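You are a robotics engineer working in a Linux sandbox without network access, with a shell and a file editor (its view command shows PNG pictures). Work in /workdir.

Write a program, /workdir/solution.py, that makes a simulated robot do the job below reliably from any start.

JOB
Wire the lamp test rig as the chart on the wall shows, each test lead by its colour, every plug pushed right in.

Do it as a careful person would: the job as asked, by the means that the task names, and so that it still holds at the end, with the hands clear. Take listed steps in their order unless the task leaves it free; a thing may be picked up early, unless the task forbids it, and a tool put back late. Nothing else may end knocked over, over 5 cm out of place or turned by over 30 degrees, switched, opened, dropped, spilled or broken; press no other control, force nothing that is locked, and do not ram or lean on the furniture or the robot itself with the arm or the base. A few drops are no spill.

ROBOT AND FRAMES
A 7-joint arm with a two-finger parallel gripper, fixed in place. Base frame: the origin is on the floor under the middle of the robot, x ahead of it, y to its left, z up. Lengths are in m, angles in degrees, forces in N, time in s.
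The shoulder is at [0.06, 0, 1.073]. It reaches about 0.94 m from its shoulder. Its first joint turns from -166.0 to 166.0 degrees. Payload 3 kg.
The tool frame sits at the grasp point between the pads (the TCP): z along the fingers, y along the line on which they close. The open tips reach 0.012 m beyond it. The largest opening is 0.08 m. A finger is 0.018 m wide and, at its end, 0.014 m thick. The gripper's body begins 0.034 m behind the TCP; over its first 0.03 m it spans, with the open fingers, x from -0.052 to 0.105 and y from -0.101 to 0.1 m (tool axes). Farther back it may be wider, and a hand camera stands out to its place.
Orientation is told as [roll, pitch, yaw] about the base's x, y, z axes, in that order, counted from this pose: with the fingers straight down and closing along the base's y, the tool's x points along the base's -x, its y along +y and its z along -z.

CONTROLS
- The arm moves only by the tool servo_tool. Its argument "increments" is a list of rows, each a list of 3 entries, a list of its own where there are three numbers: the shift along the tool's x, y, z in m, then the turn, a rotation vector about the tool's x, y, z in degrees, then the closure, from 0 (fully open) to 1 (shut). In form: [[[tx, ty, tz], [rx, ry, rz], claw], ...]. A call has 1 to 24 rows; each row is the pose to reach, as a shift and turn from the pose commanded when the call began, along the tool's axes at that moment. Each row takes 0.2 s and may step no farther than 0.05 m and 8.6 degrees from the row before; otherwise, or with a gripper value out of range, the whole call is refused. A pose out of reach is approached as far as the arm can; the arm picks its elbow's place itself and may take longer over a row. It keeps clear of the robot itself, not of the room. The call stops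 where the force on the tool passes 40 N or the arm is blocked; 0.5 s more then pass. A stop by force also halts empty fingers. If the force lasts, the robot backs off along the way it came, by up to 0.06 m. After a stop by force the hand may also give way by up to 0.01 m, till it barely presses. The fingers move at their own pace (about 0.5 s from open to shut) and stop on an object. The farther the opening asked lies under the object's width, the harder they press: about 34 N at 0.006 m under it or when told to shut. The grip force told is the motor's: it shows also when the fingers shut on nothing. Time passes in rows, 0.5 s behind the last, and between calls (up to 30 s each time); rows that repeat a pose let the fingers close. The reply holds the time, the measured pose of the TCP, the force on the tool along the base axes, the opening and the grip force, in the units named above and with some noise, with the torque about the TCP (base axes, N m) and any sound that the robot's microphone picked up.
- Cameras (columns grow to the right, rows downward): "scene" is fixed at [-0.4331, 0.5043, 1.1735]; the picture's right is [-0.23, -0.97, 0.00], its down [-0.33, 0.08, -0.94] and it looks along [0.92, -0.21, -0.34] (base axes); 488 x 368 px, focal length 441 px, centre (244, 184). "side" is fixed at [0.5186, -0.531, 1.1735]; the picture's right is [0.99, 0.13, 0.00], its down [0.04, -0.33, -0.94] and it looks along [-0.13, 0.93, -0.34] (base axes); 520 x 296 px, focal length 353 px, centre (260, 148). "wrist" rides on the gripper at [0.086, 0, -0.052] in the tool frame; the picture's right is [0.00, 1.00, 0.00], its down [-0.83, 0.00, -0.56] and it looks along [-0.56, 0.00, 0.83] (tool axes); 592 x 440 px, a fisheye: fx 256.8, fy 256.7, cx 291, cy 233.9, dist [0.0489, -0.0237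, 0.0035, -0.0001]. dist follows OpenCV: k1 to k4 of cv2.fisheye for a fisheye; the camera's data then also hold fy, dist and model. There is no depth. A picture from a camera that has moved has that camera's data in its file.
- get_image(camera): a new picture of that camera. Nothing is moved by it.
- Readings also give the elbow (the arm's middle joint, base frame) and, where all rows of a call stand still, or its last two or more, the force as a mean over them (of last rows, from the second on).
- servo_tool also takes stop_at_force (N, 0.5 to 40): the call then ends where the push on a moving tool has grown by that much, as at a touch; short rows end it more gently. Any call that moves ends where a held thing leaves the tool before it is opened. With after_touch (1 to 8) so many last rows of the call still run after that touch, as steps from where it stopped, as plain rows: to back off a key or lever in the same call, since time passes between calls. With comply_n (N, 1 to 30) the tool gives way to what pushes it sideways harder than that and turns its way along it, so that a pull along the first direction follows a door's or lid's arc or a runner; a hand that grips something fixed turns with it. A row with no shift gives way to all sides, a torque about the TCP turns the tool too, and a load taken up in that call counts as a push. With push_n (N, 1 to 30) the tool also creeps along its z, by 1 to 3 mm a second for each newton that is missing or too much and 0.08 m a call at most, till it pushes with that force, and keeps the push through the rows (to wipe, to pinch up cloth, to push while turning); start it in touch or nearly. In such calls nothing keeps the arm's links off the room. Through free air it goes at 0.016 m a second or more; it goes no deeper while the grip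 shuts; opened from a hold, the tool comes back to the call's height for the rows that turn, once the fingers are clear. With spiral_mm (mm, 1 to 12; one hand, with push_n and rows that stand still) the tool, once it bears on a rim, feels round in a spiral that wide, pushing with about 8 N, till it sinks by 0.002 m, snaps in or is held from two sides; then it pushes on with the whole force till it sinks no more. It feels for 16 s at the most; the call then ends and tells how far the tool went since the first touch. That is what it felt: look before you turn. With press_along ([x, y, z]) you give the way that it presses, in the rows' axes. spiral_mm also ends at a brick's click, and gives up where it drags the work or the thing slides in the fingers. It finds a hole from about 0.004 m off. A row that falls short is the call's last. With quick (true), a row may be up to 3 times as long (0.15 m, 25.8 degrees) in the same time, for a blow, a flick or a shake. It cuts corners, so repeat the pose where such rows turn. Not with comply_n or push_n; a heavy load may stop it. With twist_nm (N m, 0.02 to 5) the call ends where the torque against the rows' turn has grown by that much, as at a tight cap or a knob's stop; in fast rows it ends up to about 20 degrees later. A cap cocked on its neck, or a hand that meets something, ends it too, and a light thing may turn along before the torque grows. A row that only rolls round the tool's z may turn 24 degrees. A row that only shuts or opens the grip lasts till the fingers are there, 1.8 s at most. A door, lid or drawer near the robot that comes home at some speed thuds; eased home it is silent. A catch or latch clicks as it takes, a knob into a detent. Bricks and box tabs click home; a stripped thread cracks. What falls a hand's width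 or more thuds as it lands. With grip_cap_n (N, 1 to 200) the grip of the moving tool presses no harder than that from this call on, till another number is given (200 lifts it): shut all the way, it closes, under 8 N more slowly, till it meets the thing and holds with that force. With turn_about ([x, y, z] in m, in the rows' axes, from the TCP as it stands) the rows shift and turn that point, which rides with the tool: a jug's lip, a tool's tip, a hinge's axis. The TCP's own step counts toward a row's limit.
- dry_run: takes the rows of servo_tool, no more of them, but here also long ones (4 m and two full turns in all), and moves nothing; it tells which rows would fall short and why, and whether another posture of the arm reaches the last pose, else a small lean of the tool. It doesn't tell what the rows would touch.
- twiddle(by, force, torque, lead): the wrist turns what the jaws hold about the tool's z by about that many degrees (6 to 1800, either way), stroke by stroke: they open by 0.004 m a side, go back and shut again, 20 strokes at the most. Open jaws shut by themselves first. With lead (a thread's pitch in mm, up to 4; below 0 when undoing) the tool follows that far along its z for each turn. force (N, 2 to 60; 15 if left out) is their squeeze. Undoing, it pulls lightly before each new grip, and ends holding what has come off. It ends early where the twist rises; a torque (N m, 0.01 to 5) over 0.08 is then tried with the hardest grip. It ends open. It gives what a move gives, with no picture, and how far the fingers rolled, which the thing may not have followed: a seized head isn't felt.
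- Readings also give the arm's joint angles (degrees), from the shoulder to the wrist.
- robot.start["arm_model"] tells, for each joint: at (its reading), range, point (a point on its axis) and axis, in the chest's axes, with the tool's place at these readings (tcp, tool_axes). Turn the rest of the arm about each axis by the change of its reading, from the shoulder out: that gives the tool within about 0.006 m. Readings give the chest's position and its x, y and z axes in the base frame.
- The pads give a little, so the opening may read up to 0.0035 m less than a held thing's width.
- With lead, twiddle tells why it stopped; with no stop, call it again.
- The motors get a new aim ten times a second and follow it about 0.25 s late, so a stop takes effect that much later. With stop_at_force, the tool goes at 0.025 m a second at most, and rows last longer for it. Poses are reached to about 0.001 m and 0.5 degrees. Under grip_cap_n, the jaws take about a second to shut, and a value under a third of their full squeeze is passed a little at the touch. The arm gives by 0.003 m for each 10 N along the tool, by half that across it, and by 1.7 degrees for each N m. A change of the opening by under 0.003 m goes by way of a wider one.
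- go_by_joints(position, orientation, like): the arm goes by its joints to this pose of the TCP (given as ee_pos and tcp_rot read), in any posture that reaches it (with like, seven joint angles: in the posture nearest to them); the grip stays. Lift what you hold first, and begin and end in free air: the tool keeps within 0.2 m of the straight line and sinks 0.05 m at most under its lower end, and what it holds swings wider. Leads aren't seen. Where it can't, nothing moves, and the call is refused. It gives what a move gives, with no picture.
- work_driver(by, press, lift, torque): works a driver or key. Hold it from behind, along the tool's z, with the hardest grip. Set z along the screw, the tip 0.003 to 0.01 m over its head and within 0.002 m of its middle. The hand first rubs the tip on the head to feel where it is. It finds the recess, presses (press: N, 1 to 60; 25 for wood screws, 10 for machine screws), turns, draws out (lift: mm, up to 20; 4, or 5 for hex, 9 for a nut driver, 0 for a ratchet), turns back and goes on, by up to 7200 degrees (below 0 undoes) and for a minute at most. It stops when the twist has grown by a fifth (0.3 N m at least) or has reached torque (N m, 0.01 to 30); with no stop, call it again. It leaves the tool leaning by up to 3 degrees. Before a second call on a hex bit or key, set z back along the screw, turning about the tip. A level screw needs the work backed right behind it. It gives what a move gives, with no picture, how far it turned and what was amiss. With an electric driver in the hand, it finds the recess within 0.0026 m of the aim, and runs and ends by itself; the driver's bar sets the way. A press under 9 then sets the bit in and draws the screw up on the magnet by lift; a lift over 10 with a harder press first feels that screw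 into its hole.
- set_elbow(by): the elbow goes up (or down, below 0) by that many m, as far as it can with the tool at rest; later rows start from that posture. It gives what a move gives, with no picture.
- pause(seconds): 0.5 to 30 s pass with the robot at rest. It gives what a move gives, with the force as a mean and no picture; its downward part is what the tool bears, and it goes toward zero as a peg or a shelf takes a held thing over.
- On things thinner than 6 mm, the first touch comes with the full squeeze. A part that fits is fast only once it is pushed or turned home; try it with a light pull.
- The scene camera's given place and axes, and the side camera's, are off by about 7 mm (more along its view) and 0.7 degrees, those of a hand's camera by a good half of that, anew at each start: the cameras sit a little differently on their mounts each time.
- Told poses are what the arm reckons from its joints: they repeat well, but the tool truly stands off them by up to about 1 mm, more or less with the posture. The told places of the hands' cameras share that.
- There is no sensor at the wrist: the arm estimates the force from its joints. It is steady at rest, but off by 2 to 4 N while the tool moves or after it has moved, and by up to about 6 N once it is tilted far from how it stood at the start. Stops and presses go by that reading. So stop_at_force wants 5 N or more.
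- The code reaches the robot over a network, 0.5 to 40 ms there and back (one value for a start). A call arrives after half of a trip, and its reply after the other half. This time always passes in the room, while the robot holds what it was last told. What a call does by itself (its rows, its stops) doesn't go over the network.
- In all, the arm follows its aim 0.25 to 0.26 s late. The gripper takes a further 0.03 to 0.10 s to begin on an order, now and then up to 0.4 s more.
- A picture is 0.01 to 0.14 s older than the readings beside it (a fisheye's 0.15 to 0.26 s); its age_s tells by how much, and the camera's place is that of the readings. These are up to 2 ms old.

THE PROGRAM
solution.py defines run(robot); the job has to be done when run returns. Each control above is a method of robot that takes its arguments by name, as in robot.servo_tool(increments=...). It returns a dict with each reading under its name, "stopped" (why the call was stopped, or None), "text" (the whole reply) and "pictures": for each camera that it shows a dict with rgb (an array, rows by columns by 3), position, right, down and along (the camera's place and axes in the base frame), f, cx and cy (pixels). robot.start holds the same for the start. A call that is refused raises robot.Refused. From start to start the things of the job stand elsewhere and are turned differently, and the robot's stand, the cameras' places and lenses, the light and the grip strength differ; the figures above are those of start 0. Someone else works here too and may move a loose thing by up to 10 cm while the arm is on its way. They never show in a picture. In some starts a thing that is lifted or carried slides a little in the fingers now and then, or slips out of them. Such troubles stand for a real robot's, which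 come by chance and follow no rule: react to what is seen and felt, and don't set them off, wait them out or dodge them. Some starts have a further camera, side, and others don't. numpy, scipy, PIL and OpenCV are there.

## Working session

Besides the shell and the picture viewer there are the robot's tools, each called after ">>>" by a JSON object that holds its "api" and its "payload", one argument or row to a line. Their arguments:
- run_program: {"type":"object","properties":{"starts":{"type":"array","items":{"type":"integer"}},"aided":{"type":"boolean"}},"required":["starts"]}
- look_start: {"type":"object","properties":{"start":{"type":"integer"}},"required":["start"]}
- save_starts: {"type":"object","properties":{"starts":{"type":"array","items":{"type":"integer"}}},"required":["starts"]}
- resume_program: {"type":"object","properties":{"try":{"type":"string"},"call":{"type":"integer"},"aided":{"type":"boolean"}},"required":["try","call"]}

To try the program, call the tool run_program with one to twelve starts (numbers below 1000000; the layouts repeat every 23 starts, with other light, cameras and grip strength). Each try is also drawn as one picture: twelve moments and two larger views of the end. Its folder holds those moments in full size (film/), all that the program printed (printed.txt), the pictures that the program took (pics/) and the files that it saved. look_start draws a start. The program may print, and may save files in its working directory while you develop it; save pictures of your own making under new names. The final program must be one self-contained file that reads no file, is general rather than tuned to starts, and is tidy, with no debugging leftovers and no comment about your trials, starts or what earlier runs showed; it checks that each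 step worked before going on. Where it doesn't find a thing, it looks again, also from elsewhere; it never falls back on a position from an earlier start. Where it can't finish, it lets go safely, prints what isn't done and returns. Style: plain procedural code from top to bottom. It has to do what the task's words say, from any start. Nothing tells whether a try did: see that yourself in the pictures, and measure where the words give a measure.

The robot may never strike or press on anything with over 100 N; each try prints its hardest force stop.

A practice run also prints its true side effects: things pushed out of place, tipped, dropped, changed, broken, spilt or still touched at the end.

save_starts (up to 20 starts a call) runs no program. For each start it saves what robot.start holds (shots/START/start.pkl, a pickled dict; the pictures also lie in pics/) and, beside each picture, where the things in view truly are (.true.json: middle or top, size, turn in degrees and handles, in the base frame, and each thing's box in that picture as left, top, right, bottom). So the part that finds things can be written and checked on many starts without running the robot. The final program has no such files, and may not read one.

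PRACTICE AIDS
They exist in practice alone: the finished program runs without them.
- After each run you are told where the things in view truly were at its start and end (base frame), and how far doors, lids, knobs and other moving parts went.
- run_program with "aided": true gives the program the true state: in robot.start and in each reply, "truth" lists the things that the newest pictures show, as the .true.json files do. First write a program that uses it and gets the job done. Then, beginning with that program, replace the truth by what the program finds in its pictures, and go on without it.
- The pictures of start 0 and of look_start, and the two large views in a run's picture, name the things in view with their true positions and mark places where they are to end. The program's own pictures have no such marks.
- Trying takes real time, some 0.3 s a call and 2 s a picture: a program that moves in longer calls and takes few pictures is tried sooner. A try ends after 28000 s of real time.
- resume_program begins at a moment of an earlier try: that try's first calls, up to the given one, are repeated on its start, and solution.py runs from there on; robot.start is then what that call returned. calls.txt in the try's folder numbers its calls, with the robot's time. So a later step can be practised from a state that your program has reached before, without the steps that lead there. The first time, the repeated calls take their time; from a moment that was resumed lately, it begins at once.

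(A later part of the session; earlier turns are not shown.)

```bash
cd /workdir && cat src/30_rig* src/33_chart* src/35_calib* src/40_plugs*
```

```text
# ---------------------------------------------------------------- finding the rig

def meter_pixel(view):
    """The middle of the orange meter in a picture, or None."""
    hue, sat, val = cv2.split(cv2.cvtColor(cv2.GaussianBlur(view.rgb, (0, 0), 0.8), cv2.COLOR_RGB2HSV))
    orange = ((hue >= 7) & (hue <= 19) & (sat > 120) & (val > 60)).astype(np.uint8)
    found = blobs(cv2.morphologyEx(orange, cv2.MORPH_OPEN, np.ones((3, 3), np.uint8)), 150)
    return found[0] if found else None


def match_socket_row(view):
    """Socket positions and the heading into the panels, from the ring colours in one picture."""
    masks = colour_masks(cv2.GaussianBlur(view.rgb, (0, 0), 0.6))
    spots = {c: np.array(blobs(m, 8, 400)).reshape(-1, 2) for c, m in masks.items()}
    coloured = [k for k, s in enumerate(SOCKETS) if s[1] in spots and len(spots[s[1]])]
    best, best_score = None, 4.0
    for i, j in combinations(coloured, 2):
        if ROW[j] - ROW[i] < 0.25:
            continue
        for a in rays(view, spots[SOCKETS[i][1]]):
            for b in rays(view, spots[SOCKETS[j][1]]):
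                if max(a[2], b[2]) > -0.1:
                    continue
                span = a / a[2] - b / b[2]
                drop = (ROW[j] - ROW[i]) / max(np.linalg.norm(span), 1e-6)
                if not 0.05 < drop < 0.6 or np.cross(span, a)[2] <= 0:
                    continue
                row = view.origin - drop * a / a[2] + np.outer(ROW - ROW[i], unit(span))
                px = project(view, row)
                miss = np.array([np.linalg.norm(spots[SOCKETS[k][1]] - px[k], axis=1).min() for k in coloured])
                score = np.sum(1.0 / (1.0 + (miss / 3.0) ** 2))
                if score > best_score:
                    best, best_score = (row, heading_of(span) + 90.0), score
    return best


def measure_ring(view, centre, heading, search=0.004):
    """The pixel at the middle of the socket ring expected about `centre`, or None."""
    right = level(heading - 90.0)
    px_size = np.linalg.norm(centre - view.origin) / view.focal[0]
    angles = np.linspace(0.0, 2.0 * np.pi, 48, endpoint=False)
    circle = np.column_stack([np.cos(angles), np.sin(angles)])
    spokes = circle @ np.array([right, UP])
    steps = np.arange(-search, search + 1e-6, 0.001)
    middles = plane_grid(centre, right, UP, steps, steps).reshape(-1, 1, 3)
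    darkest = view.rgb.min(axis=2)
    inner, outer = (sample(view, middles + r * spokes, darkest) for r in (0.0072, 0.0122))
    centre = middles[np.argmax(np.percentile(outer - inner, 25, axis=1) + np.mean(outer - inner, axis=1)), 0]
    radii = RING_RADIUS + np.linspace(-1.0, 1.0, 25) * np.clip(2.5 * px_size, 0.002, 0.0035)
    for _ in range(3):
        profile = sample(view, centre + spokes[:, None] * radii[None, :, None], darkest)
        low, high = profile[:, :3].mean(axis=1), profile[:, -3:].mean(axis=1)
        good = (high > 1.35 * low + 6.0) & (high < 1.3 * np.median(high))
        if good.sum() < 38:
            return None
        inside = np.clip((high[:, None] - profile) / np.maximum(high - low, 1.0)[:, None], 0.0, 1.0)
        edge = radii[0] + inside.mean(axis=1) * (radii[-1] - radii[0])
        terms = np.column_stack([circle, np.ones(48), np.cos(2 * angles)])
        fit = np.linalg.lstsq(terms[good], edge[good], rcond=None)[0]
        centre = centre + fit[0] * right + fit[1] * UP
    if np.std((terms @ fit - edge)[good]) > 0.3 * px_size + 0.0001 or abs(fit[2] - RING_RADIUS) > 0.0015:
        return None
    return project(view, centre)


def read_chart(view, sockets, heading):
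    """The two socket numbers that the chart joins with each colour, or None if it can't be read."""
    wall = sockets.mean(axis=0) + WALL_DISTANCE * level(heading)
    cells = plane_grid(wall, level(heading - 90.0), -UP, np.arange(-0.45, 0.45, 0.001), np.arange(-0.55, -0.1, 0.001))
    rgb = sample(view, cells)
    light = np.log(rgb.mean(axis=2) + 20.0)
    angles = np.linspace(0.0, 2.0 * np.pi, 16, endpoint=False)

    def around(radius):
        shifts = [np.float32([[1, 0, radius * np.cos(a)], [0, 1, radius * np.sin(a)]]) for a in angles]
        return np.array([cv2.warpAffine(light, m, light.shape[::-1], borderMode=cv2.BORDER_REPLICATE) for m in shifts])

    best = None
    for radius in (6.0, 7.0, 8.0, 9.5):
        rim = np.sort(np.minimum(light, around(radius + 5.0)) - around(radius), axis=0)
        ringness = np.minimum(rim[4], np.sort(light - around(radius), axis=0)[1])
        band = cv2.dilate(ringness, np.ones((9, 1), np.uint8))
        peaks = np.where(band >= cv2.dilate(band, np.ones((1, 31), np.uint8)), band, 0.0)
        strength = np.sort(peaks, axis=1)[:, -len(SOCKETS):]
        row = np.argmax(strength.sum(axis=1) + 10.0 * strength[:, 0])
        if best is None or strength[row].sum() > best[0].sum():
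            columns = np.sort(np.argsort(peaks[row])[-len(SOCKETS):])
            rows = [row - 4 + np.argmax(ringness[max(row - 4, 0):row + 5, c]) for c in columns]
            best = strength[row], radius, columns, rows
    strength, radius, columns, rows = best
    between_boxes = np.sort(np.argsort(np.diff(columns))[-3:])
    if strength[0] < 0.02 or list(between_boxes) != list(np.flatnonzero(np.diff(ROW) > 0.07)):
        return None
    wiring = {colour: [] for colour in COLOURS}
    for k, (column, row) in enumerate(zip(columns, rows)):
        below = rgb[int(row + 3.8 * radius):int(row + 5.5 * radius), max(column - 14, 0):column + 15].mean(axis=0)
        ink = below / below[np.argmax(below.sum(axis=1))]
        r, g, b = ink[np.argmin(ink.min(axis=1))]
        if min(r, g, b) < 0.78:
            wiring["blue" if b > 1.25 * r else "red" if r > 1.4 * g else "yellow" if g > 1.22 * b else "black"].append(k)
    return wiring if all(len(ends) == 2 for ends in wiring.values()) else None


def sight_rings(view, sockets, heading, search=0.004):
    """(picture, socket number, pixel) for each ring that a view shows well."""
    seen = []
    for k, centre in enumerate(sockets):
        sight = unit(centre - view.origin)
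        if sight @ level(heading) > 0.5 and sight @ view.axes[:, 2] > 0.55:
            pixel = measure_ring(view, centre, heading, search)
            if pixel is not None:
                seen.append((view.picture, k, pixel))
    return seen


def fit_rig(sightings, first, heading, mount):
    """The sockets, their heading and the camera's mount that best explain the ring sightings."""
    pictures = list({id(p): p for p, _, _ in sightings}.values())
    groups = [([k for p, k, _ in sightings if p is q], [px for p, _, px in sightings if p is q]) for q in pictures]

    def misses(x):
        sockets = x[:3] + np.outer(ROW, level(x[3] - 90.0))
        off = [(project(make_view(p, x[4:]), sockets[ks]) - px).ravel() for p, (ks, px) in zip(pictures, groups)]
        return np.concatenate(off + [x[4:7] / 0.01, x[7:] / 0.02])

    fit = least_squares(misses, np.r_[first, heading, mount], loss="soft_l1", f_scale=0.5, x_scale="jac")
    x = fit.x
    return x[:3] + np.outer(ROW, level(x[3] - 90.0)), x[3], x[4:], np.sqrt(np.mean(fit.fun ** 2))


# ---------------------------------------------------------------- seeing plugs

def colour_map(job, rgb, colour):
    """About 1 more on a lead of this colour than on the bench or a panel beside it."""
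    r, g, b = np.moveaxis((cv2.GaussianBlur(rgb.astype(np.float32), (0, 0), 0.6) + 6.0) / job.bench_rgb, -1, 0)
    if colour == "black":
        return -np.log(np.maximum(np.maximum(r, g), b)) / 0.6
    strong, weak, floor, span = {"red": (r, np.maximum(g, b), 0.06, 0.36),
                                 "yellow": (g, b, 0.05, 0.27),
                                 "blue": (b, r, 0.17, 0.3)}[colour]
    return np.clip(((strong - weak) / (strong + weak) - floor) / span, 0.0, 1.0)


def outline(view, fronts, axes, length, radii, side_count, arc_count):
    """Pixels round the outlines of many cones, given their front centres and axes, and outward normals."""
    towards = view.origin - fronts
    ahead = np.sum(towards * axes, axis=1, keepdims=True)
    across = towards - ahead * axes
    e1 = unit(across)
    e2 = np.cross(axes, e1)
    graze = np.arccos(np.minimum(np.mean(radii) / np.linalg.norm(across, axis=1, keepdims=True), 0.999))
    side = (np.arange(side_count) + 0.5) / side_count
    arc = (np.arange(arc_count) + 0.5) / max(arc_count, 1)
    front_arc = -graze + arc * np.where(ahead > 0, 2 * graze - 2 * np.pi, 2 * graze)
    rear_arc = graze + arc * np.where(ahead < -length, 2 * np.pi - 2 * graze, -2 * graze)
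    pieces = [(np.zeros(arc_count), front_arc), (side, graze + 0 * side),
              (np.ones(arc_count), rear_arc), (side[::-1], -graze + 0 * side)]
    middle = project(view, fronts - 0.5 * length * axes)[:, None]
    pixels, normals = [], []
    for back, angle in pieces:
        if len(back):
            spokes = np.cos(angle)[..., None] * e1[:, None] + np.sin(angle)[..., None] * e2[:, None]
            px = project(view, fronts[:, None] - (back * length)[:, None] * axes[:, None]
                         + np.interp(back, (0, 1), radii)[:, None] * spokes)
            normal = unit(np.gradient(px, axis=1)[..., ::-1] * (1.0, -1.0) + 1e-9)
            pixels.append(px)
            normals.append(normal * np.sign(np.sum(normal * (px - middle), axis=2, keepdims=True)))
    return np.concatenate(pixels, axis=1), np.concatenate(normals, axis=1)


def read(image, pixels):
    px = pixels.astype(np.float32)
    return cv2.remap(image.astype(np.float32), px[..., 0], px[..., 1], cv2.INTER_LINEAR, borderMode=cv2.BORDER_REPLICATE)


def contrast(image, pixels, normals, reach):
    return np.clip(read(image, pixels - reach * normals) - read(image, pixels + reach * normals), -0.5, 1.0)


def plug_fit(view, image, fronts, axes, reach):
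    """How well plugs at these poses match the edges in a colour map: up to 1."""
    body = outline(view, fronts, axes, BODY_LENGTH, (BODY_RADIUS, BODY_RADIUS), 8, 7)
    boot = outline(view, fronts - BODY_LENGTH * axes, axes, BOOT_LENGTH, (0.0042, 0.0026), 3, 0)
    return 0.85 * contrast(image, *body, reach).mean(axis=1) + 0.15 * contrast(image, *boot, reach).mean(axis=1)


def best_of(score, start, spread, rounds=6, count=300):
    """Maximise a function of many parameter rows at once by sampling ever closer round the best."""
    noise = np.random.default_rng(0).standard_normal((rounds, count, len(start)))
    best, spread = np.array(start, float), np.array(spread, float)
    for k in range(rounds):
        tries = best + noise[k] * spread
        tries[0] = best
        top = tries[np.argsort(-score(tries))[:count // 15]]
        best, spread = top[:4].mean(axis=0), 0.8 * top.std(axis=0) + 0.2 * spread
    return best, float(score(best[None])[0])


def directions(headings, pitches):
    h, p = np.radians(headings), np.radians(pitches)
    return np.stack([np.cos(h) * np.cos(p), np.sin(h) * np.cos(p), np.sin(p) + 0 * h], axis=-1)


def fit_lying_plug(job, view, image, colour, middle):
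    """The plug that lies on the bench with its body near `middle`, and how well it fits."""
    px_size = np.linalg.norm(middle - view.origin) / view.focal[0]

    def score(x, reach):
        axes = directions(x[:, 2], 0.0)
        middles = np.column_stack([x[:, :2], np.full(len(x), job.bench + BODY_RADIUS)])
        return plug_fit(view, image, middles + 0.5 * BODY_LENGTH * axes, axes, reach)

    coarse = max(1.5, 0.003 / px_size)
    grid = np.array([[*(middle + s * level(h))[:2], h] for h in range(0, 180, 10) for s in np.arange(-3, 4) * 0.003])
    rough = grid[np.argmax(score(grid, coarse) + score(grid + (0, 0, 180), coarse))]
    rough, _ = best_of(lambda x: score(x, coarse), rough, (0.003, 0.003, 8.0), 3, 150)
    plugs = []
    for turn in (0.0, 180.0):
        x, fit = best_of(lambda x: score(x, 1.8), rough + (0, 0, turn), (0.002, 0.002, 4.0), 5, 150)
        centre, axis = np.array([x[0], x[1], job.bench + BODY_RADIUS]), level(x[2])
        reach = np.array([0.020, 0.023, 0.026, 0.036, 0.040])
        ends = [sample(view, plane_grid(centre, np.cross(UP, axis), way * axis, np.arange(-4, 5) * 0.001, reach), image)
                for way in (-1.0, 1.0)]
        tail = np.clip(ends[0].max(axis=1) - ends[1].max(axis=1), -1.0, 1.0).mean()
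        plugs.append(SimpleNamespace(colour=colour, centre=centre, heading=wrap(x[2]), fit=fit, rank=fit + 0.3 * tail))
    return max(plugs, key=lambda p: p.rank)


def bench_cells(job, height):
    return plane_grid(from_rig(job, 0.0, 0.0, height), job.frame[:, 0], job.frame[:, 1], MAP_ALONG, MAP_TOWARDS)


def bench_map(job, view):
    """The bench from above: where it is in sight, and where each colour of lead lies."""
    cells = bench_cells(job, 0.005)
    px = project(view, cells)
    height, width = view.rgb.shape[:2]
    seen = (px.min(axis=2) > 1) & (px[..., 0] < width - 2) & (px[..., 1] < height - 2)
    seen &= read(cv2.erode(view.rgb.max(axis=2), np.ones((5, 5), np.uint8)), px) > 8
    seen &= (px[..., 1] < view.centre[1] + 0.27 * view.focal[1]) | (np.abs(px[..., 0] - view.centre[0]) > 0.6 * view.focal[0])
    along, towards, _ = to_rig(job, view.origin)
    passing = along + (MAP_ALONG - along) * towards / np.minimum(towards - MAP_TOWARDS[:, None], -0.001)
    seen &= (MAP_TOWARDS[:, None] < -0.004) | (np.maximum(passing, MAP_ALONG) < -0.07) | (np.minimum(passing, MAP_ALONG) > 0.68)
    maps = {c: colour_map(job, view.rgb, c) for c in COLOURS}
    leads = {c: read(maps[c], px) for c in COLOURS}
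    darker = cv2.morphologyEx(leads["black"], cv2.MORPH_TOPHAT, np.ones((25, 25), np.uint8))
    leads["black"] = np.clip(darker - 0.3, 0.0, 1.0)
    return SimpleNamespace(view=view, cells=cells, seen=seen, maps=maps, leads={c: leads[c] * seen for c in COLOURS})


def map_value(job, layer, points):
    """A layer of the bench map at an array (rows, columns, 3) of points."""
    return read(layer, (to_rig(job, points)[..., :2] - (MAP_ALONG[0], MAP_TOWARDS[0])) / CELL)


def find_plugs(job, bench, colour, near=None):
    """The plugs of a colour that lie on the bench, or only those near a point, the clearest first."""
    density = cv2.GaussianBlur(bench.leads[colour], (0, 0), 0.0045 / CELL)
    if near is not None:
        density *= np.linalg.norm(bench.cells - near, axis=2) < 0.025
    plugs = []
    for _ in range(6):
        row, column = np.unravel_index(np.argmax(density), density.shape)
        if density[row, column] < 0.3:
            break
        cv2.circle(density, (int(column), int(row)), int(0.016 / CELL), 0.0, -1)
        plug = fit_lying_plug(job, bench.view, bench.maps[colour], colour, bench.cells[row, column])
        if plug.fit > (0.42 if near is None else 0.28) and map_value(job, bench.seen, plug.centre[None, None]) > 0.5:
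            plugs.append(plug)
    plugs.sort(key=lambda p: -p.rank)
    return [p for k, p in enumerate(plugs) if not any(overlap(p, q) for q in plugs[:k])]


def overlap(a, b):
    """Whether two fits are of the same plug."""
    apart = a.centre - b.centre
    return abs(apart @ level(b.heading)) < 0.03 and abs(apart @ level(b.heading + 90.0)) < 0.009


def trace_cable(job, bench, plug):
    """Points every 5 mm along a plug's cable, each with the heading back towards the plug."""
    point, heading = plug.centre - (0.5 * BODY_LENGTH + BOOT_LENGTH) * level(plug.heading), plug.heading
    layer = cv2.GaussianBlur(bench.leads[plug.colour], (0, 0), 1.0)
    turns, ahead = np.arange(-30.0, 31.0, 3.0), np.arange(0.004, 0.019, 0.002)
    trace = [(point, heading)]
    for _ in range(30):
        fan = point - directions(heading + turns, 0.0)[:, None] * ahead[None, :, None]
        found = map_value(job, layer, fan).mean(axis=1) - 0.002 * np.abs(turns)
        if found.max() < 0.12:
            break
        heading += turns[np.argmax(found)]
        point = point - 0.005 * level(heading)
        trace.append((point, heading))
    return trace


def rim_contrast(view, image, centres, axes, angles, reach):
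    """The mean step in an image across plug rims, at these angles (degrees) from their tops."""
    sideways = unit(np.cross(axes, UP))[:, None]
    spokes = np.cos(np.radians(angles))[:, None] * np.cross(sideways, axes[:, None]) + np.sin(np.radians(angles))[:, None] * sideways
    px = project(view, centres[:, None] + BODY_RADIUS * spokes)
    return contrast(image, px, unit(px - project(view, centres)[:, None]), reach).mean(axis=1)


def measure_held_plug(job, view, colour, guess):
    """The front centre and axis, in the tool's frame, of the plug in the fingers; None if it isn't there."""
    origin, axes = tcp(job), tool_axes(job)
    light = cv2.GaussianBlur(view.rgb.astype(np.float32), (0, 0), 0.6) + 6.0
    panel = sample(view, origin + np.linspace(-0.012, 0.002, 15)[None, :, None] * axes[:, 2], light)[0].max(axis=0)
    darker = 1.0 - (light / panel).min(axis=2)
    coloured = darker if colour == "black" else colour_map(job, view.rgb, colour)
    shade = -np.log(light.mean(axis=2))
    top, bottom = np.linspace(-55.0, 55.0, 12), np.linspace(110.0, 250.0, 16)
    pivot = (guess.front - 0.024 * guess.axis) * (1, 0, 1)
    above = np.cross((0.0, -1.0, 0.0), guess.axis)
    spread = np.array([0.001, 0.002, 6.0, 0.001, 1.5])

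    def poses(x):
        pointing = directions(180.0 - x[:, 4], tilt_of(guess) - x[:, 2])
        pivots = pivot + np.outer(x[:, 0], guess.axis) + np.outer(x[:, 1], above) + np.outer(x[:, 3], (0, 1, 0))
        return pivots + 0.024 * pointing, pointing

    def score(x, against_panel, reach):
        fronts, pointing = (p @ axes.T for p in poses(x))
        rears = origin + fronts - BODY_LENGTH * pointing
        return (0.45 * rim_contrast(view, against_panel, origin + fronts, pointing, top, reach)
                + 0.3 * rim_contrast(view, coloured, rears, pointing, bottom, reach)
                + 0.25 * rim_contrast(view, shade, rears, pointing, top, reach) - 0.006 * np.sum((x / spread) ** 2, axis=1))

    x, _ = best_of(lambda x: score(x, np.clip(5.0 * darker - 0.2, 0.0, 1.0), 3.0), np.zeros(5), 1.3 * spread, 5, 900)
    x, fit = best_of(lambda x: score(x, 1.6 * np.minimum(darker, 0.62), 1.8), x, 0.2 * spread, 7, 450)
    fronts, pointing = poses(x[None])
    log('held', colour, (x * (1000, 1000, 1, 1000, 1)).round(1), round(fit, 2), 'tilt', round(tilt_of(SimpleNamespace(axis=pointing[0])), 1))  #DEBUG
    keep('held', view, colour, origin, axes, guess, fronts[0], pointing[0], truth_of(job))  #DEBUG
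    return SimpleNamespace(front=fronts[0], axis=pointing[0]) if fit > 0.2 else None


def tilt_of(held):
    """The hand's tilt that makes the held plug level."""
    return np.degrees(np.arctan2(held.axis[2], -held.axis[0]))


def measure_gap(job, view, k, colour):
    """How far the plug in a socket stands out, from its rear shoulder as seen from above; None if it isn't there."""
    back, aside = np.arange(0.0, 0.06, 0.00025), np.arange(-21, 22) * 0.0005
    patch = sample(view, plane_grid(job.sockets[k], job.frame[:, 0], -job.frame[:, 1], aside, back), colour_map(job, view.rgb, colour))
    core, flank, beside = (patch[:, np.abs(np.abs(aside) - middle) < 0.0011].mean(axis=1) for middle in (0.002, 0.0055, 0.0095))
    full_width = np.clip((flank - beside) / np.maximum(core - beside, 0.25), 0.0, 1.0)
    step = np.convolve(full_width, np.repeat([-1.0, 1.0], 16), "same") / 16
    shoulder = np.argmax(np.where(np.abs(back - BODY_LENGTH - 0.005) < 0.011, step, 0.0))
    gap = back[shoulder] - BODY_LENGTH
    body = np.percentile((core - beside)[(back > gap + 0.006) & (back < gap + 0.03)], 20)
    log('gap', k, colour, round(gap * 1000, 1), round(step[shoulder], 2), round(body, 2))  #DEBUG
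    keep('gap', view, k, colour, gap, truth_of(job))  #DEBUG
    return gap if step[shoulder] > 0.2 and body > 0.25 else None
```

```bash
cd /workdir && cat src/50_survey* src/60_pick* src/70_insert*
```

```text
# ---------------------------------------------------------------- the survey

def locate_meter(job):
    """Roughly the top of the meter, from the first pictures and, if need be, a look round."""
    views = [make_view(p) for p in job.robot.start["pictures"].values()]
    radius, height = np.linalg.norm(tcp(job)[:2]), tcp(job)[2]
    for heading in (heading_of(tcp(job)) + turn for turn in (0.0, 35.0, -35.0, 70.0, -70.0, 0.0)):
        sightings = [(v, px) for v, px in ((v, meter_pixel(v)) for v in views) if px is not None]
        for pair in combinations(sightings, 2):
            point = triangulate(pair)
            sights = [rays(v, px) for v, px in pair]
            misses = [np.linalg.norm(np.cross(point - v.origin, d)) for (v, _), d in zip(pair, sights)]
            if max(misses) < 0.04 and sights[0] @ sights[1] < 0.94:
                return point
        move(job, radius * level(heading) + height * UP, hand_axes(heading, 10.0), step=0.04, rest=1)
        views.insert(0, look(job))
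    return None


def find_rig(job):
    """Find the sockets and read the chart; True when both are known."""
    meter = locate_meter(job)
    if meter is None:
        return False
    facing, job.claw = heading_of(meter), 1.0
    for back, right, up, tilt in [(0.27, 0.06, 0.2, 50), (0.22, 0.06, 0.15, 40), (0.25, 0.0, 0.27, 50), (0.3, 0.12, 0.22, 45)]:
        move(job, meter - back * level(facing) + right * level(facing - 90.0) + up * UP, hand_axes(facing, tilt),
             step=0.04, rest=1)
        view = look(job)
        row = match_socket_row(view)
        if row is None:
            continue
        set_rig(job, *row)
        facing = job.heading
        job.wiring = read_chart(view, *row)
        if job.wiring:
            return True
    return False


def set_rig(job, sockets, heading):
    job.sockets, job.heading = sockets, heading
    job.frame = np.column_stack([level(heading - 90.0), level(heading), UP])
    job.corner = sockets[0] - SOCKET_HEIGHT * UP
    job.bench = job.corner[2]


def calibrate(job):
    """Look at the sockets from many sides, then fit their places and the camera's true place on the hand."""
    sightings, error = [], np.inf
    go_high(job)
    for along, towards, height, turn, tilt in [
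            (0.22, -0.11, 0.21, -30, 15), (0.12, -0.10, 0.17, 25, 0), (0.31, -0.11, 0.18, 0, 30),
            (0.46, -0.10, 0.17, -30, 5), (0.48, -0.11, 0.19, 30, 20), (0.51, -0.08, 0.09, 0, 23),
            (0.30, -0.08, 0.09, 0, 23), (0.08, -0.08, 0.09, 0, 23)]:
        move(job, from_rig(job, along, towards, height), hand_axes(job.heading + turn, tilt), step=0.035, rest=2)
        sightings += sight_rings(look(job), job.sockets, job.heading, 0.009)
        if len(sightings) >= 4:
            sockets, heading, job.mount, error = fit_rig(sightings, job.sockets[0], job.heading, job.mount)
            set_rig(job, sockets, heading)
    log('calib', len(sightings), job.sockets[0].round(4), round(job.heading, 2), (job.mount * 1000).round(1), round(error, 2))  #DEBUG
    keep('calib', sightings)  #DEBUG
    return len(sightings) >= 20 and error < 1.0


def go_high(job, number=0):
    """Go to one of the places high above the bench, with the fingers shut and pointing down."""
    aim_opening(job, 0.0)
    for _ in range(2):
        arrived = travel(job, from_rig(job, *OVERVIEWS[number % len(OVERVIEWS)]), hand_axes(job.heading, 0.0), step=0.04)
        if to_rig(job, tcp(job))[2] > 0.17:
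            straighten_arm(job)
        if arrived:
            break


def measure_bench(job):
    """See the bench's colour, and touch it at a clear spot to know its height exactly."""
    go_high(job)
    view = look(job)
    in_front = sample(view, bench_cells(job, 0.0)[(MAP_TOWARDS > -0.2) & (MAP_TOWARDS < -0.03), 200:-200])
    job.bench_rgb = np.median(in_front, axis=(0, 1)) + 6.0
    room = np.minimum(free_room(bench_map(job, view), COLOURS), 0.035)
    room -= 0.03 * np.abs(MAP_ALONG - 0.31) + ((MAP_TOWARDS < -0.22) | (MAP_TOWARDS > -0.075))[:, None]
    row, column = np.unravel_index(np.argmax(room), room.shape)
    spot, axes = from_rig(job, MAP_ALONG[column], MAP_TOWARDS[row], 0.0), hand_axes(job.heading, 10.0)
    travel(job, spot + TRAVEL_HEIGHT * UP, axes)
    move(job, spot + 0.03 * UP, axes, step=0.02)
    touched = not descend(job, spot + (fingertip_depth(10.0) - 0.004) * UP, axes, slow=0.007)
    height = tcp(job)[2] - fingertip_depth(10.0)
    log('bench', touched, round(job.bench, 4), round(height, 4))  #DEBUG
    if touched and abs(height - job.bench) < 0.0015:
        job.bench = height
    rise(job)


def free_room(bench, colours):
    """For each cell of the map, the distance to the nearest lead of these colours or to what is out of sight."""
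    free = (sum(bench.leads[c] for c in colours) < 0.3) & bench.seen
    return cv2.distanceTransform(free.astype(np.uint8), cv2.DIST_L2, 3) * CELL


def fingertip_depth(tilt):
    """How far the fingers reach below the TCP."""
    return 0.012 * np.cos(np.radians(tilt)) + 0.009 * np.sin(np.radians(tilt))


# ---------------------------------------------------------------- picking up

def note_surroundings(job, bench, plug, plugs):
    """Add to a plug the run of its cable, the other plugs, and the places nearby that something else takes up."""
    plug.trace, plug.others = trace_cable(job, bench, plug), [p for p in plugs if p is not plug]
    taken = np.max(list(bench.leads.values()), axis=0) > 0.45
    points = bench.cells[taken]
    cable = np.array([point for point, _ in plug.trace])
    from_cable = np.linalg.norm(points[:, None, :2] - cable[:, :2], axis=2).min(axis=1)
    along, aside = (np.abs((points - plug.centre) @ level(plug.heading + way)) for way in (0.0, 90.0))
    margin = 0.003 * (np.maximum(bench.leads[plug.colour], bench.leads["black"])[taken] > 0.3)
    own = ((along < 0.035) & (aside < 0.008 + margin)) | (from_cable < 0.004 + margin)
    plug.clutter = points[~own & (from_cable < 0.08)]


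def grasp_at(job, point, heading, width, tilt, skew):
    """A grasp of something that lies at `point` along `heading`, with the hand turned by `skew` from it."""
    slant = np.radians(abs(skew))
    return SimpleNamespace(position=np.array([point[0], point[1], job.bench + fingertip_depth(tilt) + 0.0003]),
                           heading=heading + skew, tilt=tilt, axes=hand_axes(heading + skew, tilt),
                           opening=width / np.cos(slant) + 0.022 * np.tan(slant) + 0.007)


def grasp_cost(job, plug, grasp):
    """How awkward a grasp is: 0 for a free one, infinite if the hand would hit something."""
    turn = wrap(grasp.heading - job.heading)
    if abs(turn) > 160.0 or not -105.0 < turn + job.heading - heading_of(grasp.position) < 170.0:
        return np.inf
    if clearance(job, grasp.position, grasp.axes, grasp.opening) < 0.003:
        return np.inf
    camera = grasp.position + grasp.axes @ CAMERA
    for other in plug.others + [plug]:
        along = np.clip((camera - other.centre) @ level(other.heading), -0.02, 0.016)
        if np.linalg.norm(camera - other.centre - along * level(other.heading)) < CAMERA_RADIUS + BODY_RADIUS + 0.001:
            return np.inf
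    middle = grasp.position + 0.006 * np.sin(np.radians(grasp.tilt)) * level(grasp.heading)
    along, aside = (np.abs((plug.clutter - middle) @ level(grasp.heading + way)) for way in (0.0, 90.0))
    under_fingers = np.sum((along < 0.011) & (aside < 0.5 * grasp.opening + 0.015)) * (CELL / 0.001) ** 2
    mishaps = sum(np.linalg.norm(place[:2] - grasp.position[:2]) < 0.014 for place in job.mishaps)
    return min(under_fingers / 10.0, 3.0 + under_fingers / 100.0) + 1.3 * mishaps


def cheapest(job, plug, grasps):
    """The least awkward of these grasps, each of which comes with a cost of its own; None if none is possible."""
    best, best_cost = None, np.inf
    for grasp in sorted(grasps, key=lambda g: g.cost):
        if grasp.cost < best_cost:
            grasp.cost += grasp_cost(job, plug, grasp)
            if grasp.cost < best_cost:
                best, best_cost = grasp, grasp.cost
    return best


def plan_plug_grasp(job, plug, k):
    """The best grasp on a plug's body from which it can go straight into socket k."""
    grasps = []
    for tilt, (back, extra) in product((23.0, 20.0), ((0.026, 0.0), (0.021, 0.3), (0.029, 0.5), (0.015, 0.8))):
        point = plug.centre + (0.5 * BODY_LENGTH - back) * level(plug.heading)
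        half_in = job.sockets[k] - (0.5 * PIN_LENGTH + back) * job.frame[:, 1] + (fingertip_depth(tilt) - BODY_RADIUS) * UP
        if clearance(job, half_in, hand_axes(job.heading, tilt), HELD_OPENING) > 0.0015:
            for skew in (0.0, 10.0, -10.0, 20.0, -20.0, 30.0, -30.0):
                grasp = grasp_at(job, point, plug.heading, 2.0 * BODY_RADIUS, tilt, skew)
                grasp.back, grasp.cost = back, extra + (23.0 - tilt) / 10.0 + (skew / 25.0) ** 2
                grasps.append(grasp)
    return cheapest(job, plug, grasps)


def look_closer(job, plug, grasp):
    """Measure a plug anew from just above it; False if it is no longer where it was."""
    aim_opening(job, 0.06)
    if not travel(job, grasp.position + HOVER_HEIGHT * UP, grasp.axes, rest=1):
        return False
    bench = bench_map(job, look(job))
    near = find_plugs(job, bench, plug.colour, plug.centre)
    log('near', ' '.join(describe(job, p) for p in near))  #DEBUG
    check_truth(job, near[:1])  #DEBUG
    keep('near', bench.view, SimpleNamespace(**vars(plug)), near, truth_of(job))  #DEBUG
    for seen in near:
        if abs(wrap(seen.heading - plug.heading)) < 20.0 and np.linalg.norm(seen.centre - plug.centre) < 0.012:
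            plug.centre, plug.heading = seen.centre, seen.heading
            return True
    return False


def grip(job, grasp):
    """Come down on a grasp and shut the fingers; False if they didn't get down to the bench."""
    log('grasp', grasp.tilt, round(wrap(grasp.heading - job.heading)), getattr(grasp, 'back', None), round(grasp.opening, 3), round(grasp.cost, 2))  #DEBUG
    aim_opening(job, grasp.opening)
    above = grasp.position + 0.017 * UP
    if not move(job, above, grasp.axes, step=0.015, rest=1):
        return False
    settle(job, above, grasp.axes, 0.0006)
    descend(job, grasp.position, grasp.axes)
    log('down', ((to_rig(job, tcp(job)) - to_rig(job, grasp.position)) * 1000).round(1), job.reading['contact_force'])  #DEBUG
    if tcp(job)[2] > grasp.position[2] + 0.003:
        return False
    set_opening(job, 0.0)
    log('shut', job.reading['opening'], job.reading['grasp_force'], round(tcp(job)[2] - grasp.position[2], 4))  #DEBUG
    return True


def holding(job):
    return abs(job.reading["opening"] - HELD_OPENING) < 0.0017


def put_down(job, position, axes):
    """Lay what is held on the bench and let go."""
    travel(job, position + HOVER_HEIGHT * UP, axes)
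    move(job, position + 0.02 * UP, axes, step=0.015)
    descend(job, position + 0.002 * UP, axes, slow=0.008)
    let_go(job)


# ---------------------------------------------------------------- plugging in

def gap_of(job, k, held):
    """How far the held plug's body still is from the panel."""
    return (job.sockets[k] - tcp(job) - tool_axes(job) @ held.front) @ job.frame[:, 1]


def nudge(job, distance):
    """Shift the commanded pose towards the panel, keeping the strain that the arm has."""
    shift = tool_axes(job).T @ job.frame[:, 1] * distance
    count = int(np.clip(np.ceil(abs(distance) / 0.002), 1, 20))
    return servo(job, [[list(shift * min(n / count, 1.0)), [0, 0, 0], job.claw] for n in range(1, count + 2)])


def push_in(job, k, held):
    """Push the held plug till it is "home", "partly" in with no more room for the hand, or "blocked" outside."""
    inward, start, idle = job.frame[:, 1], tcp(job), force(job)
    room = 0.0
    while room < 0.035 and clearance(job, start + room * inward, tool_axes(job), HELD_OPENING, k) > 0.0015:
        room += 0.0005
    commanded = 0.0
    for _ in range(20):
        gap, push, gone = gap_of(job, k, held), (idle - force(job)) @ inward, (tcp(job) - start) @ inward
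        log('   push', np.round([gap * 1000, push, commanded * 1000, gone * 1000, room * 1000], 1), (to_rig(job, tcp(job) + tool_axes(job) @ held.front) - to_rig(job, job.sockets[k]))[[0, 2]].round(4) * 1000, ((force(job) - idle) @ job.frame)[[0, 2]].round(1))  #DEBUG
        resisted = push > (19.0 if gap < 0.0115 else 9.0) or commanded - gone > 0.012
        if resisted or gone > room - 0.0008 or gap < -0.005 or not holding(job):
            break
        step = min(0.005 if push < 4.0 and not 0.0135 < gap < 0.019 else 0.0028, room - gone)
        nudge(job, step)
        commanded += step
    strain = commanded - (tcp(job) - start) @ inward
    if strain > 0.001:
        nudge(job, -strain)
    return "blocked" if gap > 0.0105 else "home" if resisted else "partly"


def plug_in(job, k, colour, held):
    """Carry the held plug to a socket and push it in; None if it is lost, askew in the fingers or won't go in."""
    right, inward = job.frame[:, 0], job.frame[:, 1]
    neighbour = np.argsort(np.abs(ROW - ROW[k]))[1]
    before_plain_panel = job.sockets[k] - 0.046 * inward + 0.026 * np.sign(ROW[neighbour] - ROW[k]) * right + 0.022 * UP
    rise(job)
    for aside, up in 0.0024 * np.array([(0, 0), (0, 0), (0, 1), (0, -1), (1, 0), (-1, 0)]):
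        axes = hand_axes(job.heading, tilt_of(held))
        if not (holding(job) and travel(job, before_plain_panel - axes @ held.front, axes, rest=2)):
            return None
        view = look(job)
        held = measure_held_plug(job, view, colour, held) if holding(job) else None
        if held is None or not 15.0 < tilt_of(held) < 36.0:
            return None
        axes = hand_axes(job.heading, tilt_of(held))
        ready = job.sockets[k] - (PIN_LENGTH + 0.005) * inward + aside * right + up * UP - axes @ held.front
        if clearance(job, ready + 0.012 * inward, axes, HELD_OPENING, k) < 0.001:
            return None
        if not (move(job, ready - 0.008 * inward, axes, step=0.015) and move(job, ready, axes, step=0.005, rest=1)):
            return None
        settle(job, ready, axes)
        outcome = push_in(job, k, held)
        if outcome != "blocked":
            return outcome
        move(job, ready - 0.01 * inward, step=0.004)
    return None


def push_again(job, k, gap):
    """Grip a plug that stands out of its socket, with the hand leaning far back from the panel, and push it on."""
    inward, axes = job.frame[:, 1], hand_axes(job.heading, 31.0)
    position = job.sockets[k] - (gap + 0.026) * inward + 0.006 * UP
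    outcome = "blocked"
    aim_opening(job, 0.026)
    if travel(job, position + 0.035 * UP - 0.01 * inward, axes) and move(job, position, axes, step=0.005, stop_at_force=12.0):
        settle(job, position, axes, 0.0005)
        set_opening(job, 0.0)
        outcome = push_in(job, k, SimpleNamespace(front=axes.T @ (0.026 * inward - 0.006 * UP), axis=axes.T @ inward))
    log('again', outcome)  #DEBUG
    let_go(job)
    return outcome


def check_socket(job, k, colour, outcome):
    """Look down on a socket, push its plug on unless it was felt and is seen to be home, and note if it is done."""
    job.plugged.pop(k, None)
    for pushes_left in (3, 2, 1, 0):
        aim_opening(job, 0.0)
        travel(job, from_rig(job, ROW[k], -0.01, 0.175), hand_axes(job.heading, 0.0), rest=1)
        gap = measure_gap(job, look(job), k, colour)
        if gap is None:
            return
        if gap < 0.002 and (outcome == "home" or not pushes_left):
            job.plugged[k] = colour
            return
        if pushes_left:
            outcome = push_again(job, k, gap)


def wire_plug(job, plug, k, grasp):
    """Pick a plug up and put it into socket k."""
    closer = plan_plug_grasp(job, plug, k) if look_closer(job, plug, grasp) else None
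    if closer is None or not (grip(job, closer) and holding(job)):
        job.mishaps.append(grasp.position)
        let_go(job)
        return
    axis = tool_axes(job).T @ level(closer.heading)
    front = tool_axes(job).T @ ((job.bench + BODY_RADIUS - tcp(job)[2]) * UP) + closer.back * axis
    outcome = plug_in(job, k, plug.colour, SimpleNamespace(front=front * (1, 0, 1), axis=unit(axis * (1, 0, 1))))
    log('outcome', outcome or ('down' if holding(job) else 'lost'))  #DEBUG
    if outcome is None and holding(job):
        job.mishaps.append(grasp.position)
        put_down(job, closer.position, closer.axes)
    else:
        let_go(job)
        check_socket(job, k, plug.colour, outcome)
```

```bash
cd /workdir && cat src/80_free* src/90_main* dev/debug.py dev/show.sh dev/lib.py dev/ed.py dev/tile.py
```

```text
# ---------------------------------------------------------------- freeing a plug that can't be gripped

def plan_cable_grasp(job, plug):
    """The best grasp on a plug's cable, as near to the plug as there is room for."""
    grasps = []
    for (n, (point, heading)), tilt, skew in product(list(enumerate(plug.trace))[1::2], (12.0, 22.0), (0, 20, -20, 40, -40)):
        for turn in (0.0, 180.0):
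            grasp = grasp_at(job, point, heading + turn, 0.006, tilt, skew)
            grasp.reach = 0.5 * BODY_LENGTH + BOOT_LENGTH + 0.005 * n
            grasp.reversed = turn > 0
            grasp.cost = 0.07 * n + (tilt - 12.0) / 25.0 + (skew / 40.0) ** 2 + turn / 180.0
            grasps.append(grasp)
    return cheapest(job, plug, grasps)


def choose_free_spot(job, bench, plug, grasp):
    """Where to lay the gripped cable so that its plug lies free and points at the panels."""
    inward = job.frame[:, 1]
    spots = bench.cells[::5, ::5].reshape(-1, 3)
    along, towards, _ = to_rig(job, spots).T
    room = free_room(bench, [c for c in COLOURS if c != plug.colour])
    behind = np.array([0.0, 0.5 * grasp.reach, grasp.reach, grasp.reach + 0.015])
    room = np.minimum(map_value(job, room, spots[:, None] + behind[:, None] * inward), 0.032) @ (0.1, 0.1, 0.5, 0.3)
    way = np.linalg.norm(spots - grasp.position, axis=1)
    merit = room - 0.1 * way - 0.5 * np.maximum(0.04 - way, 0.0) - 0.5 * np.maximum(towards + grasp.reach + 0.08, 0.0)
    merit -= (towards < -0.25) | (along < -0.1) | (along > 0.7) | (np.linalg.norm(spots[:, :2], axis=1) > 0.8)
    for k, colour in job.plugged.items():
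        if colour == plug.colour:
            allowed = max(0.2 - grasp.reach, np.linalg.norm(job.sockets[k] - grasp.position))
            merit -= 0.5 * np.maximum(np.linalg.norm(job.sockets[k] - spots, axis=1) - allowed, 0.0)
    return spots[np.argmax(merit)]


def free_plug(job, bench, plug, grasp):
    """Draw a plug by its cable out to a free spot."""
    spot = choose_free_spot(job, bench, plug, grasp)
    log('free', to_rig(job, grasp.position).round(3), to_rig(job, spot).round(3), round(grasp.reach, 3), grasp.reversed)  #DEBUG
    job.mishaps.append(grasp.position)
    aim_opening(job, grasp.opening)
    travel(job, grasp.position + HOVER_HEIGHT * UP, grasp.axes)
    if grip(job, grasp) and 0.0008 < job.reading["opening"] < 0.011:
        heading = grasp.heading if grasp.reversed else job.heading
        end = grasp_at(job, spot, heading, 0.0, grasp.tilt, 0.0)
        lift = 0.022 * UP
        away = 0.03 * level(grasp.heading) * (1.0 if grasp.reversed else -1.0)
        ways = [(grasp.position + lift, grasp.axes), (grasp.position + lift + away, grasp.axes), (end.position + lift, end.axes)]
        for pose in ways:
            if line_clearance(job, (tcp(job), tool_axes(job)), pose) > 0.002 and clearance(job, *pose, CABLE_WIDTH) > 0.002:
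                if not move(job, *pose, step=0.005, stop_at_force=9.0):
                    break
        descend(job, np.append(tcp(job)[:2], grasp.position[2] + 0.004), tool_axes(job))
    let_go(job)


# ---------------------------------------------------------------- the job

def open_sockets(job, colour):
    return [k for k in job.wiring[colour] if k not in job.plugged]


def loose_plugs(job, bench):
    """The plugs on the bench, each with the socket it is to go into."""
    pairs = []
    for colour in COLOURS:
        sockets = open_sockets(job, colour)
        plugs = find_plugs(job, bench, colour) if sockets else []
        plugs.sort(key=lambda p: 0.1 * sum(np.linalg.norm(place - p.centre) < 0.025 for place in job.mishaps) - p.rank)
        plugs = sorted(plugs[:len(sockets)], key=lambda p: to_rig(job, p.centre)[0])
        if len(plugs) == 1:
            sockets.sort(key=lambda k: np.linalg.norm(job.sockets[k] - plugs[0].centre))
        pairs += zip(plugs, sockets)
    for plug, _ in pairs:
        note_surroundings(job, bench, plug, [p for p, _ in pairs])
    log('loose', ' '.join(describe(job, p) for p, _ in pairs))  #DEBUG
    keep('over', bench.view, dict(job.plugged), pairs, list(job.mishaps), truth_of(job))  #DEBUG
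    return pairs


def detour(job, plug, k):
    """Low for plugs that lie near the panels, where hanging cables would soon cover them, and near their sockets."""
    along, towards, _ = to_rig(job, plug.centre)
    return 3.0 * abs(along - ROW[k]) - 5.0 * towards


def next_step(job, bench):
    """Wire the handiest plug or, if none can be gripped, free one; False if there is nothing to go for."""
    pairs = loose_plugs(job, bench)
    direct = [(grasp, plug, k) for plug, k in pairs if (grasp := plan_plug_grasp(job, plug, k)) and grasp.cost < 2.5]
    if direct:
        grasp, plug, k = min(direct, key=lambda option: option[0].cost + detour(job, *option[1:]))
        log('== next', plug.colour, SOCKETS[k][0], round(grasp.cost, 2), job.reading['time_s'])  #DEBUG
        wire_plug(job, plug, k, grasp)
        return True
    by_cable = [(grasp, plug) for plug, _ in pairs if (grasp := plan_cable_grasp(job, plug))]
    if by_cable:
        grasp, plug = min(by_cable, key=lambda option: option[0].cost)
        log('== free', plug.colour, round(grasp.cost, 2), job.reading['time_s'])  #DEBUG
        free_plug(job, bench, plug, grasp)
    return bool(by_cable)


def check_all(job):
    for k, colour in sorted((k, c) for c in COLOURS for k in job.wiring[c]):
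        check_socket(job, k, colour, "home" if k in job.plugged else None)


def wire_up(job):
    """Go on until every plug has been seen to be right in, or nothing helps any more."""
    fruitless = 0
    for _ in range(40):
        go_high(job, fruitless)
        fruitless = 0 if next_step(job, bench_map(job, look(job))) else fruitless + 1
        if _ >= 19: return  #DEBUG
        if len(job.plugged) == 2 * len(COLOURS) or fruitless == len(OVERVIEWS):
            check_all(job)
        if len(job.plugged) == 2 * len(COLOURS) or fruitless == 2 * len(OVERVIEWS):
            return


def run(robot):
    job = SimpleNamespace(robot=robot, reading=robot.start, claw=0.0, mount=np.zeros(6), plugged={}, mishaps=[])
    debug_start(job)  #DEBUG
    if not (find_rig(job) and calibrate(job)):
        print("Nothing is wired: the rig and its chart could not be made out.")
        return
    measure_bench(job)
    try:
        wire_up(job)
    except robot.Refused as refusal:
        print("The robot refused a move:", refusal)
        let_go(job)
    go_high(job)
    for colour in COLOURS:
        for k in open_sockets(job, colour):
            print(f"Not done: the {colour} lead is not right in {SOCKETS[k][0]}.")
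    debug_end(job)  #DEBUG
import pickle
DBG={'job':None,'keep':[],'log':[]}
def log(*a): DBG['log'].append(' '.join(str(x) for x in a)); open('log.txt','a').write(DBG['log'][-1]+'\n')
def keep(*a): DBG['keep'].append(a)
def debug_start(job): DBG['job']=job; DBG['keep']=[]; DBG['log']=[]
def describe(job,p): return f"{p.colour}({to_rig(job, p.centre)[0]:.3f},{to_rig(job, p.centre)[1]:.3f},{wrap(p.heading - job.heading):.0f},{p.fit:.2f})"
def truth_of(job):
    t=getattr(job,'reading',{}).get('truth')
    return t['things'] if isinstance(t,dict) else t
def check_truth(job,plugs):
    t=truth_of(job)
    if not t: return
    for p in plugs:
        c=[x for x in t if x['name']==p.colour+' test plug']
        if c:
            x=min(c,key=lambda x:np.linalg.norm(np.array(x['centre'])-p.centre)); e=p.centre+0.008*level(p.heading)-x['centre']
            log('   err along %.1f side %.1f z %.1f yaw %.0f'%(1000*e@level(p.heading),1000*e@level(p.heading+90),1000*e[2],(p.heading-x['yaw'])%180-90))
def debug_end(job):
    st={k:v for k,v in vars(job).items() if k!='robot'}
    pickle.dump((st,DBG['keep']),open('keep.pkl','wb'))
    L=DBG['log']
    print('plugged',len(job.plugged),'picks',sum(l.startswith('== next') for l in L),'frees',sum(l.startswith('== free') for l in L),'helds',sum(l.startswith('held') for l in L),'gaps',sum(l.startswith('gap') for l in L),'short',sum('SHORT' in l for l in L),'outcomes',''.join(l.split()[1][0] for l in L if l.startswith('outcome')))
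#!/bin/bash
# show.sh rundir pattern
grep -vE '^   push|^down' $1/log.txt | sed 's/np.float64//g' | cut -c1-260 | awk '/joints/{j=$0; next} {if ($1=="near"||$1=="held"||$1=="gap") print $0, j; else print}' | sed 's/  */ /g' | grep -E "${2:-.}"
import glob,sys,json,pickle,os
sys.path.insert(0,'/workdir/dev')
from tile import tile
exec(''.join(open(f).read() for f in sorted(glob.glob('/workdir/src/[0-9]*.py'))+['/workdir/dev/debug.py']))
def log(*a): print(*a)
np.set_printoptions(suppress=True,linewidth=160,precision=4)
def loadpic(path):
    path=path.replace('.png','')
    c=json.load(open(path+'.json')); c['rgb']=cv2.imread(path+'.png')[:,:,::-1].copy(); return c
def bgr(x): return np.clip(x,0,255).astype(np.uint8)[:,:,::-1].copy()
def loadrun(d):
    st,kp=pickle.load(open(d+'/keep.pkl','rb')); return SimpleNamespace(**st),kp
def sub(path, old, new):
    s=open(path).read(); assert s.count(old)==1,(path,s.count(old),old); open(path,'w').write(s.replace(old,new))
def between(path, a, b, new):
    s=open(path).read(); i=s.index(a); j=s.index(b,i) if b else len(s); open(path,'w').write(s[:i]+new+s[j:])
import sys, cv2, numpy as np
def tile(ims, cols=2, out='view/t.png', labels=None):
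    h=max(i.shape[0] for i in ims); w=max(i.shape[1] for i in ims)
    rows=(len(ims)+cols-1)//cols
    o=np.zeros((rows*h,cols*w,3),np.uint8)
    for k,i in enumerate(ims):
        i=i.copy()
        if labels: cv2.putText(i,str(labels[k]),(4,14),0,0.5,(0,0,255),1)
        o[k//cols*h:k//cols*h+i.shape[0],k%cols*w:k%cols*w+i.shape[1]]=i
    cv2.imwrite(out,o)
if __name__=='__main__':
    cols=int(sys.argv[1]); fs=sys.argv[2:]
    tile([cv2.rotate(cv2.imread(f),cv2.ROTATE_180) if 'wrist' in f else cv2.imread(f) for f in fs],cols,labels=[f.split('/')[-1] for f in fs])
```

```bash
cd /workdir && dev/show.sh runs/014_start24 '==|STOP|SHORT|outcome|gap|again|free|held|shut' | cut -c1-200; ls runs/014_start24; tail -5 runs/014_start24/printed.txt
```

```text
 SHORT [(0.031), (22.131)] [0.375, 0.3065, 1.0041] [0.2, -22.1, 45.8] [137.7, -7.9, -88.0, 126.4, 163.9, -32.6, -165.6] ['out of reach, approached as far as the arm can: row 6 (row 6: joint 5, 6 at it
 SHORT [(0.031), (22.026)] [0.3748, 0.3061, 1.0038] [0.2, -22.0, 45.7] [137.6, -7.9, -87.9, 126.4, 163.8, -32.6, -165.6] ['out of reach, approached as far as the arm can: row 1 (row 1: joint 5, 6 at i
 STOP stopped in row 6: the force on the tool changed by as much as was aske [ 0.31 -0.2 0.013]
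== next black SUPPLY - 0.0 66.5
shut 0.0112 42.5 0.0003
held black [ 0.8 0.8 -0.4 0. -0.1] 0.58 tilt 23.6 joints [100 31 -26 132 -7 1 41]
outcome partly
gap 1 black 2.3 0.79 0.6 joints [ 75 25 -8 108 4 47 20]
again home
gap 1 black 0.3 0.82 0.6 joints [ 71 24 -4 109 2 46 21]
== next blue LUX IN 0.0 123.0
shut 0.0116 41.8 0.0
held blue [ 0.8 0.9 -1.5 0.3 -0.5] 0.42 tilt 24.3 joints [ 18 29 2 125 56 10 -80]
outcome home
gap 8 blue 0.0 0.55 1.0 joints [ 44 28 -25 106 15 49 -34]
== next yellow METER COM 0.0 167.4
shut 0.0116 42.4 -0.0001
held yellow [ 0.3 0.8 -1. 0.1 -0.5] 0.51 tilt 23.8 joints [ 64 24 -20 140 -49 -9 52]
outcome partly
gap 4 yellow 0.8 0.61 1.0 joints [ 17 21 33 120 -16 44 14]
again home
gap 4 yellow 1.0 0.59 1.0 joints [ 12 22 38 119 -20 45 17]
== next blue LAMP SENSOR 0.0 228.9
 STOP stopped in row 1: the force on the tool passed its limit at 53 N (the [ 0.549 -0.063 0.02 ]
shut 0.01 0.0 0.0051
outcome lost
 SHORT [(0.005), (0.571)] [0.6093, 0.1996, 0.8252] [0.7, -23.2, 13.6] [12.5, 27.9, 0.8, 129.4, -48.3, -0.7, 47.8] []
calls.txt
film
film.png
log.txt
pics
printed.txt
solution.py
                       weights=wgt)
    slices_having_nans = np.isnan(arr[-1, ...])
                                  ~~~^^^^^^^^^
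IndexError: index -1 is out of bounds for axis 0 with size 0
```

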